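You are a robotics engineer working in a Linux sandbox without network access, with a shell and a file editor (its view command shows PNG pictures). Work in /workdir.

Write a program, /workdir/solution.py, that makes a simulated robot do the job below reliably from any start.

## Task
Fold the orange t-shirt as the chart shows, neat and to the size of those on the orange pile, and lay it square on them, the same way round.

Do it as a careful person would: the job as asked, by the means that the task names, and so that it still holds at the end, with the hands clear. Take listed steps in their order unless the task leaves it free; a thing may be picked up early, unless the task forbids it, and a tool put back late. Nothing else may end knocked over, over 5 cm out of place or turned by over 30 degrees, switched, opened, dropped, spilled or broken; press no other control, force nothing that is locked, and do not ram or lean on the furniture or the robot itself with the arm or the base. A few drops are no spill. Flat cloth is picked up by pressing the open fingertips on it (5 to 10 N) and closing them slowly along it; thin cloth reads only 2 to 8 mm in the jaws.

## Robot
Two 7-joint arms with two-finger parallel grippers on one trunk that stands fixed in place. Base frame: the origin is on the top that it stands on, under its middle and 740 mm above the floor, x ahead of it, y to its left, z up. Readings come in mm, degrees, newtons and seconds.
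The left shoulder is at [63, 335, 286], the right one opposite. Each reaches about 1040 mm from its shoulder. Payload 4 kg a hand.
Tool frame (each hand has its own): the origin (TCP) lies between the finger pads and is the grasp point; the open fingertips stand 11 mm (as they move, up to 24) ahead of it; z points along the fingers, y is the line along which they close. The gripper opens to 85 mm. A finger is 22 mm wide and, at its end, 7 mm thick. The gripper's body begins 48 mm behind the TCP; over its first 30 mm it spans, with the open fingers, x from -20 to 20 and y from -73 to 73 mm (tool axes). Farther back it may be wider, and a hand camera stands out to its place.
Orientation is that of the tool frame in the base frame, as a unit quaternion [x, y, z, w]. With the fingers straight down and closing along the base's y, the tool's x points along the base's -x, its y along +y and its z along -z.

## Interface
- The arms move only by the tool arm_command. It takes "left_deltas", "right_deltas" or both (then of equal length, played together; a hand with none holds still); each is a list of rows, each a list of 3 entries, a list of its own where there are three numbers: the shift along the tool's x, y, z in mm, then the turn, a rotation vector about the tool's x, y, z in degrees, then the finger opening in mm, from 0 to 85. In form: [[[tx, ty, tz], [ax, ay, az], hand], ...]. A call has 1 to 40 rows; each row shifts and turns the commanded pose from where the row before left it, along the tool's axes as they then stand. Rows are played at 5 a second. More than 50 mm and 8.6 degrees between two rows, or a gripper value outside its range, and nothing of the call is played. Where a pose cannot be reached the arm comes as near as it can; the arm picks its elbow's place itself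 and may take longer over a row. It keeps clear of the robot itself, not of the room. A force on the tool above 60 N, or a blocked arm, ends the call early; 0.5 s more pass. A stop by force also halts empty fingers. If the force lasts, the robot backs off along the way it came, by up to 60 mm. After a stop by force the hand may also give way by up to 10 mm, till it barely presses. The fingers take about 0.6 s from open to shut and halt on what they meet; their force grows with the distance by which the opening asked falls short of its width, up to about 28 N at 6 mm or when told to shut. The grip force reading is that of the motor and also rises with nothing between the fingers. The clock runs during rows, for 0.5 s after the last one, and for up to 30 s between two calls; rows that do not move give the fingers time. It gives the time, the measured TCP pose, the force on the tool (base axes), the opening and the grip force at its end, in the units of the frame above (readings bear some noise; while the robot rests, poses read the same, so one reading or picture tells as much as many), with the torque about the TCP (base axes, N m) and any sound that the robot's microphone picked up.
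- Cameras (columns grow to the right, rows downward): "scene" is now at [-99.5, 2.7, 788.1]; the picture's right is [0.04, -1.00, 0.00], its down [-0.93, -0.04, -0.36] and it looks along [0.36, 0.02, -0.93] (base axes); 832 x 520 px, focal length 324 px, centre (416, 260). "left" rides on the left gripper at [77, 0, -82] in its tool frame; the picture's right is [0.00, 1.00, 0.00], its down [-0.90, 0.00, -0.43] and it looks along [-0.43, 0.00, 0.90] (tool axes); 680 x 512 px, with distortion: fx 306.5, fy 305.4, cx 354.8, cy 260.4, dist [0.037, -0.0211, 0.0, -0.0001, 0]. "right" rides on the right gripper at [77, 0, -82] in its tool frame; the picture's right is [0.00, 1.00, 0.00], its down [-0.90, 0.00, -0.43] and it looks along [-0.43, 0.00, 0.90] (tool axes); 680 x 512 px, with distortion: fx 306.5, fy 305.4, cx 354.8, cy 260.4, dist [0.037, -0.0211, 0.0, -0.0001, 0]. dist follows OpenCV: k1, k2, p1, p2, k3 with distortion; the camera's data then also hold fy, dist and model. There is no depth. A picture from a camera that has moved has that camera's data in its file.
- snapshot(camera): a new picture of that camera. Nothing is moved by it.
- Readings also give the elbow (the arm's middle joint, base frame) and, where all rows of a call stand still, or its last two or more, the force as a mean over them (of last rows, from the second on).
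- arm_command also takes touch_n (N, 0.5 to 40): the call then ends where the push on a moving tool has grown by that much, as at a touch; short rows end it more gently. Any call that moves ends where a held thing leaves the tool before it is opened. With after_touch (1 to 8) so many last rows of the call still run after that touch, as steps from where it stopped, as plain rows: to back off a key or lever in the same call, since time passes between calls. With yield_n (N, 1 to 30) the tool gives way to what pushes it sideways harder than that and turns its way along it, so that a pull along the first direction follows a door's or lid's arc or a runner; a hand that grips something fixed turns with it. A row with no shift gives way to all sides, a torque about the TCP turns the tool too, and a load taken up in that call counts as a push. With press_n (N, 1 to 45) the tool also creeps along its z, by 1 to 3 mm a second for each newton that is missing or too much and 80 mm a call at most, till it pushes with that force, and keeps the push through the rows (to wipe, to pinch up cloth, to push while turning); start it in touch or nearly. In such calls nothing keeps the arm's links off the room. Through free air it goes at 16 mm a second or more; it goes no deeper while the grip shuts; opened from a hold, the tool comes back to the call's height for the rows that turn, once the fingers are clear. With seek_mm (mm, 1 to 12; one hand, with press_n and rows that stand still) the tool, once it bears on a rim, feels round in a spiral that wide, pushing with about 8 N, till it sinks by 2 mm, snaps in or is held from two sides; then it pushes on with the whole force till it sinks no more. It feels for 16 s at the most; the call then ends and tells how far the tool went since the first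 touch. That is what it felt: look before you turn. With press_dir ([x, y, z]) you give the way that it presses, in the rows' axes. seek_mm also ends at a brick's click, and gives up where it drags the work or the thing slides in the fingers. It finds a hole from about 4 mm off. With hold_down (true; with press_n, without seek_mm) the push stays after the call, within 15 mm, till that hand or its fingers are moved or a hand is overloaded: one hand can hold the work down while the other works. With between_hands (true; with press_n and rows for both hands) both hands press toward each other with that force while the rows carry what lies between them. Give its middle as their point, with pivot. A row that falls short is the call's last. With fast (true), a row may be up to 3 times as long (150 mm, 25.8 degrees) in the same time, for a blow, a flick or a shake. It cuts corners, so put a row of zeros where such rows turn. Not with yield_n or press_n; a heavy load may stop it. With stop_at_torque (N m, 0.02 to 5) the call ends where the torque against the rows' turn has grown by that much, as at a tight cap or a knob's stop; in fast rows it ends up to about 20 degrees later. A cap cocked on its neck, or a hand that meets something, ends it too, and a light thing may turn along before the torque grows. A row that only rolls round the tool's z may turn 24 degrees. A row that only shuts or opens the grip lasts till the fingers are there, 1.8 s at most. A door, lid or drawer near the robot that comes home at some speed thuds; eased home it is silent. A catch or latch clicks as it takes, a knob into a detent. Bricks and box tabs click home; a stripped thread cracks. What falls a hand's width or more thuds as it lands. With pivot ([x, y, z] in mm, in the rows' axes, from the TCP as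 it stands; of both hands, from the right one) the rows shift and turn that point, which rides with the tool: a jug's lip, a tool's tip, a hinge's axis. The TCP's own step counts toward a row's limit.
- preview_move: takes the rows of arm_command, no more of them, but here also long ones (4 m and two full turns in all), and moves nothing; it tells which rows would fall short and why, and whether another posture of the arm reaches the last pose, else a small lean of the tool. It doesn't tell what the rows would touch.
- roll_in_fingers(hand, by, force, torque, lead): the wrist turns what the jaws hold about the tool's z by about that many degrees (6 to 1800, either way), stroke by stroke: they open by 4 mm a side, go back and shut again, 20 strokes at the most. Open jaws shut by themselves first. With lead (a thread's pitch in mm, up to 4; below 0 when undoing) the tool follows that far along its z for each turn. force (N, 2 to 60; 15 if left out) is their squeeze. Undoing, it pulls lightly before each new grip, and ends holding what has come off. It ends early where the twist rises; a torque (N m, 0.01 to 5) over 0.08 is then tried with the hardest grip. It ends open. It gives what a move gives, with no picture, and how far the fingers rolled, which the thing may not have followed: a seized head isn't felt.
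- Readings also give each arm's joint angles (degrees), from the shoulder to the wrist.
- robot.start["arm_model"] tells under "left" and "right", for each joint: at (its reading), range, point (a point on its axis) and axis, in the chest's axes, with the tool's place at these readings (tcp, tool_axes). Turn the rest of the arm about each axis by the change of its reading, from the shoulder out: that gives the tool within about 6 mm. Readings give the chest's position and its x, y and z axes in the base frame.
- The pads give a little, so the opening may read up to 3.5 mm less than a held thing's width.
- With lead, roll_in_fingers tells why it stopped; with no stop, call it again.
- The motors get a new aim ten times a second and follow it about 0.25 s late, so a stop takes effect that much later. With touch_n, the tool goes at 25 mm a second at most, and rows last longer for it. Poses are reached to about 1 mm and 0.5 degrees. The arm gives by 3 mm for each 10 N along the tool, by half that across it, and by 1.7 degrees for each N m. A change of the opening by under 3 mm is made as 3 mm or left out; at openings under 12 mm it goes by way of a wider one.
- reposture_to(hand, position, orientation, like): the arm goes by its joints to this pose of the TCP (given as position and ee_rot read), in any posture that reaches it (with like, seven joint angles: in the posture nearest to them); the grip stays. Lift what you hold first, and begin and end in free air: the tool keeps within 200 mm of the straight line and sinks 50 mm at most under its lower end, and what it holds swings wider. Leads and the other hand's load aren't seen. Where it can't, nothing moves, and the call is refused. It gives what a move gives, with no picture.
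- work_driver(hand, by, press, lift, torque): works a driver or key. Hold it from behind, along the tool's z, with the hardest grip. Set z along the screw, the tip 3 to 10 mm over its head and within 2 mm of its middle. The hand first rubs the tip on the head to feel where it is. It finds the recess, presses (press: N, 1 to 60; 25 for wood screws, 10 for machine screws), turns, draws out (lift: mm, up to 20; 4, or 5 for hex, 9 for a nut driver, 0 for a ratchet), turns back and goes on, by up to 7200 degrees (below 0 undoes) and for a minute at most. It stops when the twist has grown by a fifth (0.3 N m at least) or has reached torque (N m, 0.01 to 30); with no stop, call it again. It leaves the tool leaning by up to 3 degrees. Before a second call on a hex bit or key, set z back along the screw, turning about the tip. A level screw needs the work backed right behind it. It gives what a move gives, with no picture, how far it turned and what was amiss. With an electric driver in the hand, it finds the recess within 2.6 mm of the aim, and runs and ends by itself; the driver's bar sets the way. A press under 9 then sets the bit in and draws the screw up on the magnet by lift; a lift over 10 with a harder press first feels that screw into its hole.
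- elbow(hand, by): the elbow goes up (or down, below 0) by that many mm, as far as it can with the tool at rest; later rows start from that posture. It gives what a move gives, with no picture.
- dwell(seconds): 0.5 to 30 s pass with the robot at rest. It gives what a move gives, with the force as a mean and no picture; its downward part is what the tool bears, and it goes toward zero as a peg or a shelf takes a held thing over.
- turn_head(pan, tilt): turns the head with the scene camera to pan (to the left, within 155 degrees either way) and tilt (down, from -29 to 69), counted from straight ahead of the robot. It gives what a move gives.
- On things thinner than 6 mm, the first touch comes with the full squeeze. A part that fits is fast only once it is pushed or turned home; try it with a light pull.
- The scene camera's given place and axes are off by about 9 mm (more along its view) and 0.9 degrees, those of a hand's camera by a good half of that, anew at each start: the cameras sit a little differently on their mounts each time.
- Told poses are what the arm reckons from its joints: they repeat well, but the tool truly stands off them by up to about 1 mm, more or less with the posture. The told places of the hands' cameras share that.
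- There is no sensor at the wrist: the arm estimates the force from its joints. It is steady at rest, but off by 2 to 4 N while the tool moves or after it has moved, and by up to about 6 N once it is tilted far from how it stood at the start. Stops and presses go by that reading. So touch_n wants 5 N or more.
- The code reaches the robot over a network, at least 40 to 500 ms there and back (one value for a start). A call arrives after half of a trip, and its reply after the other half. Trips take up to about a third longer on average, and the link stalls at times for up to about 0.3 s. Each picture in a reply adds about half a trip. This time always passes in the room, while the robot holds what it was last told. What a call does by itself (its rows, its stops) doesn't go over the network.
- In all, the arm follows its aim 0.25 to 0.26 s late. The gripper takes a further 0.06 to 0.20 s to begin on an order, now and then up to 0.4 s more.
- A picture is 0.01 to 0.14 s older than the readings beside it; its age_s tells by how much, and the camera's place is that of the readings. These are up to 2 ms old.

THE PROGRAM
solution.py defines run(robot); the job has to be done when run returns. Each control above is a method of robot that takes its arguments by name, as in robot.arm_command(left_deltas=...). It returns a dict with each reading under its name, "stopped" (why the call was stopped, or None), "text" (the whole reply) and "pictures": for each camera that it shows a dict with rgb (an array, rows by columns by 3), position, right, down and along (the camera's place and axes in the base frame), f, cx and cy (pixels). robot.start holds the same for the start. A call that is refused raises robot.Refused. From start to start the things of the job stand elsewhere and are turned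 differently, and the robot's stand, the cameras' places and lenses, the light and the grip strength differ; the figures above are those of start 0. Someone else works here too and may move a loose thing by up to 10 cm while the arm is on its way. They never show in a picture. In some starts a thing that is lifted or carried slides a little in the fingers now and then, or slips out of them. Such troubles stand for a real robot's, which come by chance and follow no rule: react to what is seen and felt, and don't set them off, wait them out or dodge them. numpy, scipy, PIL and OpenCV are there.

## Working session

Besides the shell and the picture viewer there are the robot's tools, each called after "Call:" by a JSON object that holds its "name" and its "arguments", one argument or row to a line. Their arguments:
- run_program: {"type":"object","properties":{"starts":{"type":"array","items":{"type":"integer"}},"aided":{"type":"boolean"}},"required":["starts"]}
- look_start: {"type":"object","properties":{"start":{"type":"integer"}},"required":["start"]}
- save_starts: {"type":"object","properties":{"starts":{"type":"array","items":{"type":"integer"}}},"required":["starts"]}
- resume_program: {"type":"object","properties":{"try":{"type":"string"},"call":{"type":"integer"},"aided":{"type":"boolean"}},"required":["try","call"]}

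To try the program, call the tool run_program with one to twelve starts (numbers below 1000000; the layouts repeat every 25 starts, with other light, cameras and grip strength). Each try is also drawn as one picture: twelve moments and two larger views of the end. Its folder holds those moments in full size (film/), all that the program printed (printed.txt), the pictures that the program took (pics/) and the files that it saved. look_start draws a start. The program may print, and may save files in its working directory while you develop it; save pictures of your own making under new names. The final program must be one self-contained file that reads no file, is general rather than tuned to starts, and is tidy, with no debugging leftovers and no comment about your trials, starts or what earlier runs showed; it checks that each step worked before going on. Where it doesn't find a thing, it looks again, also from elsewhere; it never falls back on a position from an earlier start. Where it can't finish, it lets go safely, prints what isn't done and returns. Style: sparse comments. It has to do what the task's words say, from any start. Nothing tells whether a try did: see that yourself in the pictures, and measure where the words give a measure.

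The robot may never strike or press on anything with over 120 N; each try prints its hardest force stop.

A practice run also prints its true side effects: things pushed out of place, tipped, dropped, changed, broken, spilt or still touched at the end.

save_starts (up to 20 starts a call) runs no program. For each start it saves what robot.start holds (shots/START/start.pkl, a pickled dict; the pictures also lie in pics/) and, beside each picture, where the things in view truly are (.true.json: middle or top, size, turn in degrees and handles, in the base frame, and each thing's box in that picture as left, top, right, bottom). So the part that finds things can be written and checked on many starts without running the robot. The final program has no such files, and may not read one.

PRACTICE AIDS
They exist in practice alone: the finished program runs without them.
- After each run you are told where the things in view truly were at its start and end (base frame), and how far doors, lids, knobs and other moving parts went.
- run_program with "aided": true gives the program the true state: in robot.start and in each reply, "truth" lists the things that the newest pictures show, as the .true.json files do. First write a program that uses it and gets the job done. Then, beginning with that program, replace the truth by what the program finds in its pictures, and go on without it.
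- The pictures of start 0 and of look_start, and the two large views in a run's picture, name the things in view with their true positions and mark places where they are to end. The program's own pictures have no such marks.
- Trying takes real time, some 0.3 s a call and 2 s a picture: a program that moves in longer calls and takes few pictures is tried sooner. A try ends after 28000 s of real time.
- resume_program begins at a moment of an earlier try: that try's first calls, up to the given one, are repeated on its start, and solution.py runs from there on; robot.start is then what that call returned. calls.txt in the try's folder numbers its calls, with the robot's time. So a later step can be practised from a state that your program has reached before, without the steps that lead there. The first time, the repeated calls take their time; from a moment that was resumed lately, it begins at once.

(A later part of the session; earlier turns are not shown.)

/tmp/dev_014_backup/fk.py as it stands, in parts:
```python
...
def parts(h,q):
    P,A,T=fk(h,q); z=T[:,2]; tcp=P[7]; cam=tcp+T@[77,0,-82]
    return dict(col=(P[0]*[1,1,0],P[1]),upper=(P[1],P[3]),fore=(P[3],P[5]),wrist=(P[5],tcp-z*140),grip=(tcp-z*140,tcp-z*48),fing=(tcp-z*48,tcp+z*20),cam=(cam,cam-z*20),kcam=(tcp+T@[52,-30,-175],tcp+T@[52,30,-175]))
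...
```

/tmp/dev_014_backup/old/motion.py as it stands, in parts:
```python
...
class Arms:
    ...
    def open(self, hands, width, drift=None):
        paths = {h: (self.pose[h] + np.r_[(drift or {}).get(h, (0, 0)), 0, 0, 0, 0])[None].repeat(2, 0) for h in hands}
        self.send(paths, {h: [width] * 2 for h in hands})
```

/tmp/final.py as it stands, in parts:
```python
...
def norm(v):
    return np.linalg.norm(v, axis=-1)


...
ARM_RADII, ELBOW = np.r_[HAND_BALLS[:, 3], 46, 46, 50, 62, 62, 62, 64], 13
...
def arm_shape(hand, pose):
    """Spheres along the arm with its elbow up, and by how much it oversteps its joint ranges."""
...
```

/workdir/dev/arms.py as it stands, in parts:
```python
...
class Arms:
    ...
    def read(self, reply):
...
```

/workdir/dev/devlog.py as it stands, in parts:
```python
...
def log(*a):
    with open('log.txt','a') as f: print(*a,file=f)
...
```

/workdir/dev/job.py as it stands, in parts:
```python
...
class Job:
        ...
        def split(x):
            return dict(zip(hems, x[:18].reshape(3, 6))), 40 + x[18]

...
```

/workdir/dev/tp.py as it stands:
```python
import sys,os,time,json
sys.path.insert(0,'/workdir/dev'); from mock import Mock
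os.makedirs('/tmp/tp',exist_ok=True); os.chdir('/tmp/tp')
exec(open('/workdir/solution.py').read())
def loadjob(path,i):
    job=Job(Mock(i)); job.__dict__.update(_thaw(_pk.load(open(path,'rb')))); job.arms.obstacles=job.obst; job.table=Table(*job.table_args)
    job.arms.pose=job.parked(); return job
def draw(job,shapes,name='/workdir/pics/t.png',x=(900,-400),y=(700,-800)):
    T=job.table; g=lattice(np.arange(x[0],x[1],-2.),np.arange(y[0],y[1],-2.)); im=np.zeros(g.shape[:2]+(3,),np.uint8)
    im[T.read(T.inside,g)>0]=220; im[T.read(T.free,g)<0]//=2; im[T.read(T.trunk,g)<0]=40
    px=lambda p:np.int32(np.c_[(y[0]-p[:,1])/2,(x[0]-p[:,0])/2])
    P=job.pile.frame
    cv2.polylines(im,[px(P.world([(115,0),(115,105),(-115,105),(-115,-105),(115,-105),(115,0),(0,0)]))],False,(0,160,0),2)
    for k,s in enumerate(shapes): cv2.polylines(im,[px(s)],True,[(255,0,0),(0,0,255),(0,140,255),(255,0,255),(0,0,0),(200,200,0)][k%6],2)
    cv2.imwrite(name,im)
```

```bash
cd /workdir && cat > /tmp/t4.py <<'E'
exec(open('/workdir/dev/tp.py').read())
import glob,re
sys.path.insert(0,'/workdir/dev'); import fk
np.set_printoptions(precision=0,suppress=True)
for f in sorted(glob.glob('/workdir/runs/0[23]*_start*/log.txt')):
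    if re.search('/02[0-3]_',f): continue
    step=''
    for l in open(f):
        if l.startswith('STEP'): step=l.split()[1]
        if l.startswith('take'): take=l.strip()
        if 'leant' in l or ('!!' in l and 'meet' in l):
            q=[eval(x) for x in re.findall(r'\[[-\d,]+\]',l)[:3]]
            a,b=fk.parts('left',q[0]),fk.parts('right',q[1])
            r=sorted((fk.seg(*a[i],*b[j])+(i,j) for i in a for j in b))
            P=np.array(q[2],float); A=arm_shape('left',P[:6])[0]; B=arm_shape('right',P[6:])[0]
            g=norm(A[:,None]-B)-ARM_RADII[:,None]-ARM_RADII
            print(f[14:-8],step,'LEANT' if 'leant' in l else 'meet',q[2],'drift',a['upper'][1]-A[13],b['upper'][1]-B[13],'model gap %.0f'%g.min(),np.unravel_index(g.argmin(),g.shape)[0],np.unravel_index(g.argmin(),g.shape)[1])
            print('     ',' | '.join('%s(%.1f)-%s(%.1f) %.0f'%(i,s,j,t,d) for d,s,t,i,j in r[:4]), take if 'leant' in l else '')
E
python3 /tmp/t4.py | cut -c1-230
```

```text
024_start0 spread() meet [25, -254, 491, 78, 0, -30, 345, -333, 491, 259, 21, -15] drift [22. -4. -2.] [-22.  72.  -4.] model gap 18 4 14
      cam(0.0)-upper(0.8) 65 | fing(1.0)-upper(0.5) 70 | cam(1.0)-fore(0.2) 81 | kcam(0.0)-fore(0.4) 86 
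024_start0 spread() meet [22, -254, 491, 78, -1, -30, 336, -331, 490, 260, 25, -10] drift [21. -4. -2.] [-20.  81.  -5.] model gap 34 4 14
      fing(1.0)-upper(0.5) 82 | cam(1.0)-fore(0.3) 86 | cam(0.0)-upper(0.8) 89 | kcam(0.0)-fore(0.5) 94 
024_start0 spread() meet [19, -256, 492, 79, -3, -29, 334, -330, 489, 260, 28, -10] drift [22. -2. -1.] [-21.  98.  -4.] model gap 46 0 15
      cam(1.0)-fore(0.4) 83 | fing(1.0)-upper(0.5) 85 | kcam(0.0)-fore(0.5) 88 | cam(0.0)-upper(0.8) 101 
024_start23 fold_side(-1,) meet [181, -119, 119, 140, -7, 5, -23, 106, 113, 307, -7, 2] drift [ 261.    3. -248.] [ 94.  11. -13.] model gap 24 15 9
      wrist(0.0)-upper(0.6) 136 | fore(1.0)-upper(0.6) 136 | kcam(1.0)-upper(0.3) 178 | upper(0.1)-kcam(1.0) 181 
024_start6 fold_side(-1,) meet [167, -133, 119, 134, -12, 8, -29, 102, 113, 311, -7, 3] drift [ 242.   14. -228.] [ 87.  14. -13.] model gap 27 15 9
      wrist(0.0)-upper(0.6) 151 | fore(1.0)-upper(0.6) 151 | kcam(1.0)-upper(0.2) 175 | upper(0.1)-kcam(1.0) 193 
024_start8 stack() meet [449, -255, 279, 160, 17, -9, 605, -315, 279, 158, 6, -3] drift [-24. -11.   0.] [-3. 10.  1.] model gap 17 9 12
      cam(0.0)-grip(0.2) 108 | cam(0.0)-wrist(1.0) 110 | wrist(0.0)-fore(0.4) 117 | fore(1.0)-fore(0.4) 117 
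024_start9 bring_round() LEANT [218, -207, 17, 136, 20, -10, 177, -53, 10, 195, -7, 1] drift [-116.  -13.  -27.] [ 71. -42. -10.] model gap 21 11 11
      wrist(0.8)-wrist(0.9) 125 | wrist(0.9)-grip(0.0) 125 | grip(0.0)-grip(0.1) 126 | kcam(0.0)-kcam(1.0) 126 take 102 {'left': '[128,-21,21,36,-3,-2]', 'right': '[286,-2,20,96,0,0]'}
025_start0 spread() meet [18, -257, 491, 80, -9, -21, 336, -332, 490, 260, 27, -8] drift [21.  2. -0.] [-12.  50.  -2.] model gap 26 7 11
      kcam(0.0)-fore(0.6) 85 | fing(1.0)-upper(0.5) 92 | cam(1.0)-fore(0.4) 93 | cam(0.0)-upper(0.8) 107 
025_start0 slide([-1],) LEANT [34, -190, 13, 135, 7, -10, 112, 160, 8, 315, -10, 9] drift [46. -8. -6.] [ 39. -10.  -3.] model gap 25 13 13
      cam(0.0)-col(0.5) 104 | fore(0.2)-fore(0.3) 120 | kcam(1.0)-col(0.8) 122 | upper(1.0)-fore(0.2) 132 take 139 {'right': '[170,154,13,322,-9,7]', 'left': '[139,-191,15,142,19,-15]'}
025_start10 spread() meet [28, -266, 486, 79, -1, -27, 345, -339, 480, 260, 30, -9] drift [23. -7. -3.] [-14.  48.  -3.] model gap 35 4 11
      kcam(0.0)-fore(0.6) 91 | fing(1.0)-upper(0.5) 91 | cam(1.0)-fore(0.4) 94 | cam(0.0)-upper(0.7) 108 
025_start10 stack() meet [260, -532, 171, 66, 8, -34, 189, -678, 161, 66, 8, -4] drift [17.  8.  6.] [102.  15. -16.] model gap 32 9 16
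      wrist(0.0)-upper(0.5) 105 | fore(1.0)-upper(0.5) 105 | kcam(1.0)-upper(0.3) 138 | cam(0.0)-grip(0.2) 144 
025_start19 spread() meet [31, -251, 490, 79, -10, -20, 335, -329, 485, 260, 27, -7] drift [ 4. -0. -1.] [-8. 42. -1.] model gap 26 7 10
      kcam(0.0)-fore(0.7) 85 | cam(1.0)-fore(0.4) 95 | fing(1.0)-upper(0.5) 103 | cam(0.0)-upper(0.7) 124 
025_start21 spread() meet [55, -271, 487, 87, -8, -24, 379, -287, 481, 268, 29, -2] drift [24.  5.  0.] [-9. 24. -1.] model gap 19 6 11
      kcam(0.2)-fore(0.6) 83 | cam(1.0)-fore(0.5) 95 | fing(1.0)-upper(0.5) 99 | cam(0.0)-upper(0.7) 129 
025_start23 slide([-1],) LEANT [183, -191, 6, 120, -1, -1, 12, 112, 5, 300, 3, 1] drift [65. 16. -8.] [-44.  -8.  -2.] model gap 21 13 12
      kcam(1.0)-col(0.7) 151 | kcam(1.0)-upper(0.0) 171 | wrist(0.0)-upper(0.2) 171 | fore(1.0)-upper(0.2) 171 take 37 {'right': '[49,191,15,314,-14,14]', 'left': '[284,-56,12,134,-3,3]'}
025_start7 spread() meet [58, -254, 490, 76, -1, -28, 358, -343, 491, 258, 29, -7] drift [18.  1. -0.] [-8. 61. -4.] model gap 44 4 14
      cam(1.0)-fore(0.4) 93 | kcam(0.0)-fore(0.6) 100 | fing(1.0)-upper(0.5) 107 | cam(0.0)-upper(0.8) 123 
025_start7 spread() meet [45, -260, 490, 77, -1, -29, 347, -342, 490, 260, 30, -10] drift [17.  1. -0.] [-17.  91.  -5.] model gap 40 4 11
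      cam(1.0)-fore(0.4) 82 | kcam(0.0)-fore(0.6) 85 | fing(1.0)-upper(0.5) 102 | cam(0.0)-upper(0.8) 124 
025_start7 spread() meet [45, -260, 490, 77, -1, -29, 345, -341, 490, 260, 31, -13] drift [17.  1. -0.] [-29.  89.  -5.] model gap 37 7 10
      cam(1.0)-fore(0.5) 82 | kcam(0.0)-fore(0.7) 83 | fing(1.0)-upper(0.5) 110 | cam(0.0)-upper(0.8) 132 
026_start106 fold_side(-1,) meet [163, -167, 108, 131, -11, 10, -30, 127, 100, 308, -2, 3] drift [ 217.   14. -199.] [105.  27. -23.] model gap 25 15 9
      wrist(0.1)-upper(0.5) 136 | fore(1.0)-upper(0.5) 137 | kcam(1.0)-upper(0.2) 154 | kcam(1.0)-col(1.0) 168 
027_start125 spread() meet [21, -254, 489, 80, -10, -20, 335, -329, 483, 260, 27, -8] drift [25. -0. -2.] [-11.  60.  -1.] model gap 25 7 10
      kcam(0.1)-fore(0.6) 76 | fing(1.0)-upper(0.5) 89 | cam(1.0)-fore(0.4) 90 | cam(0.0)-upper(0.8) 106 
027_start125 stack() meet [23, -485, 74, 107, -41, -25, 50, -644, 51, 107, 15, 4] drift [ 53.  13. -20.] [ 55. -19.  -7.] model gap 86 4 2
      grip(0.2)-col(0.6) 116 | wrist(1.0)-col(0.6) 117 | fing(0.0)-col(0.4) 128 | wrist(0.7)-upper(0.0) 147 
027_start144 stack() meet [275, -507, 195, 80, 11, -31, 233, -661, 185, 80, 9, -1] drift [18.  4. -2.] [ 87.  21. -13.] model gap 33 9 15
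      wrist(0.0)-upper(0.5) 106 | fore(1.0)-upper(0.5) 106 | kcam(1.0)-upper(0.3) 146 | cam(0.0)-grip(0.4) 147 
027_start144 stack() meet [267, -505, 189, 80, 10, -31, 221, -659, 176, 79, 7, -1] drift [13.  0. -6.] [ 86.  24. -12.] model gap 32 9 16
      wrist(0.0)-upper(0.5) 95 | fore(1.0)-upper(0.5) 95 | kcam(1.0)-upper(0.3) 138 | cam(0.0)-grip(0.3) 139 
027_start145 spread() meet [21, -255, 489, 80, -10, -20, 335, -328, 482, 260, 27, -8] drift [35.  4. -1.] [-18.  58.  -4.] model gap 24 7 10
      kcam(0.0)-fore(0.7) 76 | cam(1.0)-fore(0.5) 84 | fing(1.0)-upper(0.5) 98 | cam(0.0)-upper(0.8) 124 
027_start148 fold_side(-1,) meet [176, -134, 122, 133, -11, 8, -26, 105, 114, 309, -7, 5] drift [ 215.   32. -138.] [112.  23. -23.] model gap 32 15 9
      wrist(0.0)-upper(0.6) 131 | fore(1.0)-upper(0.6) 131 | kcam(1.0)-upper(0.2) 161 | grip(0.0)-upper(0.3) 189 
029_start10 spread() meet [42, -262, 491, 77, -1, -28, 354, -345, 491, 259, 29, -7] drift [24. -2. -2.] [-6. 43. -2.] model gap 30 4 14
      cam(1.0)-fore(0.4) 85 | fing(1.0)-upper(0.5) 91 | kcam(0.0)-fore(0.5) 97 | cam(0.0)-upper(0.8) 108 
029_start19 spread() meet [17, -255, 486, 81, -11, -20, 335, -326, 479, 260, 26, -8] drift [4. 2. 0.] [-16.  48.  -3.] model gap 25 7 11
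      kcam(0.1)-fore(0.6) 82 | cam(1.0)-fore(0.4) 94 | fing(1.0)-upper(0.5) 95 | cam(0.0)-upper(0.7) 114 
029_start22 spread() meet [53, -232, 489, 71, 0, -18, 357, -345, 491, 252, 27, -10] drift [21. -5. -3.] [-12.  52.  -3.] model gap 30 4 14
      kcam(0.0)-fore(0.5) 84 | cam(0.0)-upper(0.8) 96 | cam(1.0)-fore(0.3) 100 | fing(1.0)-upper(0.5) 113 
029_start6 fold_side(-1,) meet [178, -112, 124, 137, -8, 8, -25, 121, 114, 304, -5, 5] drift [ 253.   13. -215.] [108.  23. -22.] model gap 32 15 9
      wrist(0.0)-upper(0.6) 127 | fore(1.0)-upper(0.6) 127 | kcam(1.0)-upper(0.3) 171 | upper(0.1)-kcam(1.0) 180 
029_start7 spread() meet [66, -253, 490, 76, -1, -28, 379, -346, 490, 256, 30, -2] drift [20.  1. -1.] [ 6. 32. -0.] model gap 30 4 14
      cam(1.0)-fore(0.4) 95 | fing(1.0)-upper(0.5) 104 | kcam(0.0)-fore(0.5) 110 | cam(0.0)-upper(0.8) 112 
029_start7 spread() meet [47, -260, 490, 77, 0, -29, 362, -344, 490, 258, 30, -10] drift [21.  1. -0.] [-8. 65. -2.] model gap 39 4 14
      cam(1.0)-fore(0.4) 85 | kcam(0.0)-fore(0.6) 95 | fing(1.0)-upper(0.5) 99 | cam(0.0)-upper(0.8) 112 
029_start7 spread() meet [35, -264, 490, 79, -1, -29, 346, -342, 490, 260, 31, -13] drift [19. -8. -4.] [-29.  78.  -5.] model gap 37 4 11
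      kcam(0.0)-fore(0.6) 79 | cam(1.0)-fore(0.4) 82 | fing(1.0)-upper(0.5) 92 | cam(0.0)-upper(0.8) 114 
030_start200 spread() meet [21, -254, 488, 80, -9, -20, 335, -328, 482, 260, 28, -8] drift [35. -5. -5.] [-14.  56.  -2.] model gap 23 7 10
      kcam(0.0)-fore(0.6) 77 | cam(1.0)-fore(0.4) 89 | fing(1.0)-upper(0.5) 92 | cam(0.0)-upper(0.8) 104 
030_start200 stack() meet [45, -474, 70, 107, -35, -22, 76, -635, 58, 107, 15, 4] drift [ 47.  12. -11.] [ 60. -16.  -7.] model gap 78 4 2
      grip(0.4)-col(0.6) 116 | wrist(1.0)-col(0.7) 118 | fing(0.0)-col(0.5) 123 | wrist(0.7)-upper(0.0) 139 
030_start206 fold_side(-1,) meet [180, -123, 119, 139, -7, 5, -34, 111, 113, 306, -10, 4] drift [ 254.   17. -204.] [110.  19. -22.] model gap 25 15 9
      wrist(0.0)-upper(0.6) 129 | fore(1.0)-upper(0.6) 129 | kcam(1.0)-upper(0.3) 177 | upper(0.1)-kcam(1.0) 189 
030_start207 spread() meet [61, -255, 490, 76, -1, -28, 378, -346, 490, 256, 29, -2] drift [19.  3. -0.] [-1. 20. -2.] model gap 22 4 14
      cam(1.0)-fore(0.4) 91 | fing(1.0)-upper(0.5) 100 | cam(0.0)-upper(0.8) 111 | kcam(0.0)-fore(0.5) 115 
030_start207 spread() meet [29, -264, 487, 78, 0, -29, 345, -338, 481, 260, 30, -10] drift [20. -2. -1.] [-18.  89.  -4.] model gap 39 4 11
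      cam(1.0)-fore(0.4) 76 | kcam(0.0)-fore(0.5) 78 | fing(1.0)-upper(0.5) 79 | cam(0.0)-upper(0.8) 101 
030_start219 bring_round() LEANT [181, -172, 15, 167, 23, -3, 219, -19, 11, 167, 4, 0] drift [-80.   1. -12.] [ 50. -18.  -7.] model gap 21 9 16
      kcam(0.0)-kcam(1.0) 123 | kcam(0.0)-wrist(0.7) 132 | cam(1.0)-kcam(1.0) 139 | kcam(0.0)-grip(0.0) 142 take  {'left': '[140,-79,20,94,0,0]', 'right': '[295,-68,20,94,0,0]'}
031_start0 stack() meet [59, -469, 85, 107, -31, -21, 84, -625, 71, 107, 14, 4] drift [ 90.  16. -62.] [ 89. -21. -14.] model gap 74 4 2
      grip(0.4)-col(0.7) 118 | wrist(1.0)-col(0.8) 120 | fing(0.0)-col(0.5) 124 | wrist(0.7)-upper(0.1) 130 
031_start17 stack() meet [497, -304, 284, 163, 21, -14, 656, -359, 283, 161, 8, -1] drift [47. 25. -8.] [-0. 17. -0.] model gap 22 9 12
      wrist(0.0)-fore(0.2) 118 | fore(1.0)-fore(0.2) 118 | cam(0.0)-grip(0.1) 118 | cam(0.0)-wrist(1.0) 118 
031_start19 bring_round() LEANT [177, -182, 14, 158, 20, -4, 237, -39, 12, 158, -2, 3] drift [-88.  -0. -14.] [ 58. -38.  -9.] model gap 22 9 16
      kcam(0.0)-kcam(1.0) 129 | kcam(0.0)-wrist(0.7) 133 | cam(1.0)-kcam(1.0) 140 | kcam(0.0)-grip(0.0) 141 take  {'left': '[161,-75,20,89,0,0]', 'right': '[317,-77,20,89,0,0]'}
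031_start20 slide([-1],) LEANT [56, -194, 12, 136, 9, -11, 130, 157, 8, 315, -10, 8] drift [35. -1.  0.] [19. -6. -1.] model gap 28 9 16
      cam(0.0)-col(0.5) 109 | fore(0.2)-fore(0.2) 119 | kcam(1.0)-col(0.8) 123 | upper(1.0)-fore(0.2) 134 take  {'right': '[171,151,13,319,-9,8]', 'left': '[124,-191,15,139,15,-13]'}
031_start20 bring_round() LEANT [174, -177, 14, 158, 19, -5, 235, -34, 10, 158, 0, 2] drift [-95.  -4. -19.] [ 62. -40.  -7.] model gap 26 9 16
      kcam(0.0)-kcam(1.0) 122 | kcam(0.0)-wrist(0.7) 126 | kcam(0.0)-grip(0.0) 134 | cam(1.0)-kcam(1.0) 135 take  {'left': '[135,-51,20,85,0,0]', 'right': '[291,-64,20,85,0,0]'}
031_start22 spread() meet [66, -227, 490, 70, 0, -18, 363, -347, 491, 251, 27, -8] drift [21.  3.  0.] [-5. 30. -1.] model gap 34 4 14
      kcam(0.0)-fore(0.5) 100 | cam(1.0)-fore(0.3) 106 | cam(0.0)-upper(0.8) 111 | fing(1.0)-upper(0.5) 128 
031_start22 spread() meet [17, -244, 489, 75, -4, -18, 326, -336, 488, 256, 27, -12] drift [21. -3. -2.] [-26.  74.  -4.] model gap 27 7 11
      kcam(0.0)-fore(0.6) 70 | cam(1.0)-fore(0.4) 83 | cam(0.0)-upper(0.8) 99 | fing(1.0)-upper(0.5) 102 
031_start22 bring_round() LEANT [244, -211, 16, 188, 24, -10, 224, -56, 10, 188, 0, 0] drift [-116.  -12.  -25.] [ 67. -37. -10.] model gap 18 7 5
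      kcam(0.0)-wrist(0.8) 88 | kcam(0.0)-grip(0.0) 95 | kcam(0.0)-kcam(1.0) 98 | cam(1.0)-kcam(1.0) 113 take  {'left': '[209,-158,20,90,0,0]', 'right': '[365,-159,20,90,0,0]'}
031_start22 bring_round() LEANT [242, -215, 100, 182, 27, -8, 274, -81, 144, 172, 2, 0] drift [-113.  -14.  -27.] [ 46. -36.  -5.] model gap 20 9 16
      kcam(0.0)-grip(0.1) 96 | kcam(0.0)-wrist(1.0) 97 | cam(1.0)-grip(0.7) 111 | cam(0.2)-fing(0.0) 114 take  {'left': '[209,-158,20,90,0,0]', 'right': '[365,-159,20,90,0,0]'}
031_start23 bring_round() meet [227, -12, 99, 72, 21, 23, 338, -69, 99, 206, -10, 13] drift [-132.  -23.  -36.] [ 10. -12.  -2.] model gap 45 9 16
      fing(1.0)-fing(1.0) 115 | grip(1.0)-fing(0.6) 140 | fing(0.5)-grip(1.0) 142 | grip(1.0)-grip(1.0) 145 
031_start9 spread() meet [34, -250, 490, 79, -10, -20, 336, -330, 490, 260, 27, -8] drift [34. -7. -7.] [-13.  55.  -2.] model gap 27 7 10
      kcam(0.2)-fore(0.6) 85 | fing(1.0)-upper(0.5) 99 | cam(1.0)-fore(0.4) 99 | cam(0.0)-upper(0.7) 113 
```

```bash
cd /workdir; cat dev/var.txt; cat dev/mini.py; wc -l dev/*.py; cat dev/motion.py
```

```text
BASE=dict(exec='/workdir/dev/mini.py')
PER={}
job.park()
A=job.arms
other,hand='left','right'
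spot=vec(330,150,6); 
A.stroke(hand,raised(vec((330,60),(330,60),(330,0),(330,-40)),vec(110,60,40,110)),-90.,other,spot)
print(A.reply['text'])
print(robot.dwell(seconds=1)['text'])
job.park()
   435 dev/arms.py
    13 dev/build.py
    18 dev/crease.py
    93 dev/devlog.py
    59 dev/dry.py
    50 dev/e2.py
    20 dev/e3.py
    20 dev/e4.py
    53 dev/exp.py
    13 dev/fin.py
    19 dev/fitcol.py
    23 dev/fk.py
    37 dev/foot.py
    18 dev/grid.py
    15 dev/grips.py
    13 dev/hang.py
   400 dev/job.py
    14 dev/loc.py
     8 dev/mini.py
    33 dev/mock.py
    11 dev/mont.py
   167 dev/motion.py
    14 dev/orth.py
   271 dev/plan.py
    33 dev/probe.py
    13 dev/refus.py
    19 dev/sides.py
    19 dev/stereo.py
     6 dev/sub.py
    18 dev/sweep.py
    15 dev/tp.py
    28 dev/tplan.py
    21 dev/util.py
   279 dev/vision.py
  2268 total
"""Folds the loose orange t-shirt as the chart shows and lays it on the orange pile."""
from collections import namedtuple
from contextlib import suppress
from itertools import product

import cv2
import numpy as np
from scipy import ndimage
from scipy.optimize import least_squares
from scipy.sparse.csgraph import dijkstra
from scipy.spatial.transform import Rotation
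from scipy.stats import siegelslopes


class Failed(Exception):
    """A step did not work."""


# ---------------------------------------------------------------- geometry (mm, degrees)

def vec(*a):
    return np.array(a, float)


def norm(v):
    return np.linalg.norm(v, axis=-1)


def unit(v):
    return np.asarray(v, float) / np.maximum(norm(v), 1e-9)[..., None]


def way(degrees):
    return np.stack([np.cos(np.radians(degrees)), np.sin(np.radians(degrees))], -1)


def angle(v):
    return np.degrees(np.arctan2(v[..., 1], v[..., 0]))


def wrap(degrees):
    return (degrees + 180) % 360 - 180


def left_of(v):
    return vec(-v[1], v[0])


def raised(points, z):
    points = np.asarray(points, float)[..., :2]
    return np.concatenate([points, np.broadcast_to(z, points.shape[:-1])[..., None]], -1)


def lattice(first, second):
    return np.stack(np.meshgrid(first, second, indexing="ij"), -1).astype(float)


class Frame:
    """On the table: u runs toward a shirt's collar, v to the left of that."""

    def __init__(self, origin, degrees):
        self.origin, self.degrees = np.array(origin[:2], float), float(degrees)
        self.u = way(self.degrees)
        self.v = left_of(self.u)

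    def at(self, u, v=0.):
        return self.origin + np.multiply.outer(u, self.u) + np.multiply.outer(v, self.v)

    def world(self, points):
        return self.at(*np.moveaxis(np.asarray(points, float), -1, 0))

    def local(self, points):
        d = np.asarray(points)[..., :2] - self.origin
        return np.stack([d @ self.u, d @ self.v], -1)


# ---------------------------------------------------------------- arm model
# A hand pose is [x, y, z of the fingertips, yaw, lean x, lean y]. At zero lean the fingers point
# down; they close across the yaw's direction, and the camera stands out on the opposite side.

HANDS = ("left", "right")
SHOULDER = {"left": vec(60, 330, 286), "right": vec(60, -330, 286)}
UPPER_ARM, FOREARM, WRIST_TO_TIP, TCP_TO_TIP = 421., 314., 333., 23.
# Spheres (x, y, z from the fingertips, radius) in tool axes; the last one is the wrist.
HAND_BALLS = np.array([
    [0, 0, -22, 24], [0, 30, -68, 30], [0, -30, -68, 30], [0, 0, -108, 45], [77, 0, -113, 32],
    [0, 0, -165, 45], [52, 24, -198, 33], [52, -24, -198, 33], [0, 0, -255, 46], [0, 0, -333, 54]], float)
ARM_RADII, ELBOW = np.r_[HAND_BALLS[:, 3], 46, 46, 50, 62, 62, 62, 64], 13
# Capsules (end, end, radius): the arms' columns and shoulders, then the camera post.
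TRUNK = [((60, y, low), (60, y, 290), r) for y in (330, -330) for low, r in ((0, 55), (270, 64))]
TRUNK += [((0, 0, 0), (0, 0, 25), 50), ((0, 0, 85), (45, 0, 85), 27),
          ((0, 0, 100), (-140, 0, 740), 24), ((-120, 0, 780), (-120, 0, 800), 80)]
LEANS = lattice(*[np.arange(-80, 81, 10)] * 2).reshape(-1, 2)
LEANS = LEANS[norm(LEANS) < 84]


def tool_axes(pose):
    flat = pose.reshape(-1, 6)
    lean = Rotation.from_rotvec(np.radians(np.c_[flat[:, 5], -flat[:, 4], 0 * flat[:, 4]]))
    c, s = way(flat[:, 3]).T
    upright = np.stack([-c, -s, 0 * c, -s, c, 0 * c, 0 * c, 0 * c, 0 * c - 1], -1).reshape(-1, 3, 3)
    return (lean.as_matrix() @ upright).reshape(pose.shape[:-1] + (3, 3))


def wrist_of(pose):
    return pose[..., :3] - WRIST_TO_TIP * tool_axes(pose)[..., 2]


def heading(hand, point):
    inward = -30 if hand == "left" else 30
    return wrap(angle(point[..., :2] - SHOULDER[hand][:2]) - inward) + inward


def arm_shape(hand, pose):
    """Spheres along the arm with its elbow up, and by how much it oversteps its joint ranges."""
    axes = tool_axes(pose)
    balls = pose[..., None, :3] + HAND_BALLS[:, :3] @ np.swapaxes(axes, -1, -2)
    wrist, shoulder = balls[..., -1, :], SHOULDER[hand]
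    reach = wrist - shoulder
    span, ahead = norm(reach), unit(reach)
    up = unit(vec(0, 0, 1) - ahead * ahead[..., 2:])
    held = span.clip(150, 734)[..., None]
    along = (held ** 2 + UPPER_ARM ** 2 - FOREARM ** 2) / (2 * held)
    elbow = shoulder + along * ahead + np.sqrt((UPPER_ARM ** 2 - along ** 2).clip(0)) * up
    forearm = unit(wrist - elbow)
    bend = np.degrees(np.arccos((forearm * axes[..., 2]).sum(-1).clip(-1, 1)))
    hinge = np.cross(forearm, axes[..., 2]) + .3 * np.cross(up, ahead)
    roll = pose[..., 3] - heading(hand, wrist) - 180
    roll += wrap(angle((hinge[..., None] * axes[..., [1, 0]]).sum(-2) * vec(-1, 1)) - roll)
    # An arm that reaches past the other one's column has to pass in front of it.
    tip_past, wrist_past = (-np.sign(shoulder[1]) * p[..., 1] - 330 for p in (pose, wrist))
    share = (tip_past / (tip_past - wrist_past).clip(1)).clip(0, 1)
    behind = (150 - pose[..., 0] - share * (wrist[..., 0] - pose[..., 0])) * (tip_past / 40).clip(0, 1)
    over = np.stack([3 * (254 - span), span - 712, 3 * (bend - 106), 1.5 * (abs(roll) - 155),
                     130 - norm(reach[..., :2]), behind], -1)
    links = [wrist + (elbow - wrist) * k for k in (.25, .5, .75, 1)]
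    links += [elbow + (shoulder - elbow) * k for k in (.22, .44, .66)]
    return np.concatenate([balls, np.stack(links, -2)], -2), over


def capsule_gap(balls, radii, capsules):
    a, b = (np.array([c[i] for c in capsules], float) for i in (0, 1))
    d = balls[..., None, :] - a
    k = ((d * (b - a)).sum(-1) / ((b - a) ** 2).sum(-1)).clip(0, 1)
    gap = norm(d - k[..., None] * (b - a)) - radii[:, None] - [c[2] for c in capsules]
    return gap.reshape(balls.shape[:-2] + (-1,))


def arm_strain(hand, pose, obstacles, spare=0.):
    balls, over = arm_shape(hand, pose)
    n = len(HAND_BALLS) + 2
    near = 14 + spare - np.concatenate([capsule_gap(balls[..., :n, :], ARM_RADII[:n], TRUNK + obstacles),
                                        capsule_gap(balls[..., n:, :], ARM_RADII[n:] + 14, TRUNK[-2:])], -1)
    low = 8 + ARM_RADII[3:n] - balls[..., 3:n, 2]
    return balls, np.concatenate([over + spare * vec(2, 1, 1, 2, 0, 0), near, low], -1).clip(0)


def pair_strain(a, b, spare=0.):
    square = (a * a).sum(-1)[..., None] + (b * b).sum(-1)[..., None, :] - 2 * a @ np.swapaxes(b, -1, -2)
    gap = np.sqrt(square.clip(0)) - ARM_RADII[:, None] - ARM_RADII
    return (20 + spare - gap).clip(0).reshape(gap.shape[:-2] + (-1,))


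def strain(poses, obstacles, spare=0.):
    a, left = arm_strain("left", poses[..., :6], obstacles, spare)
    b, right = arm_strain("right", poses[..., 6:], obstacles, spare)
    return np.concatenate([left, right, pair_strain(a, b, spare)], -1)
```

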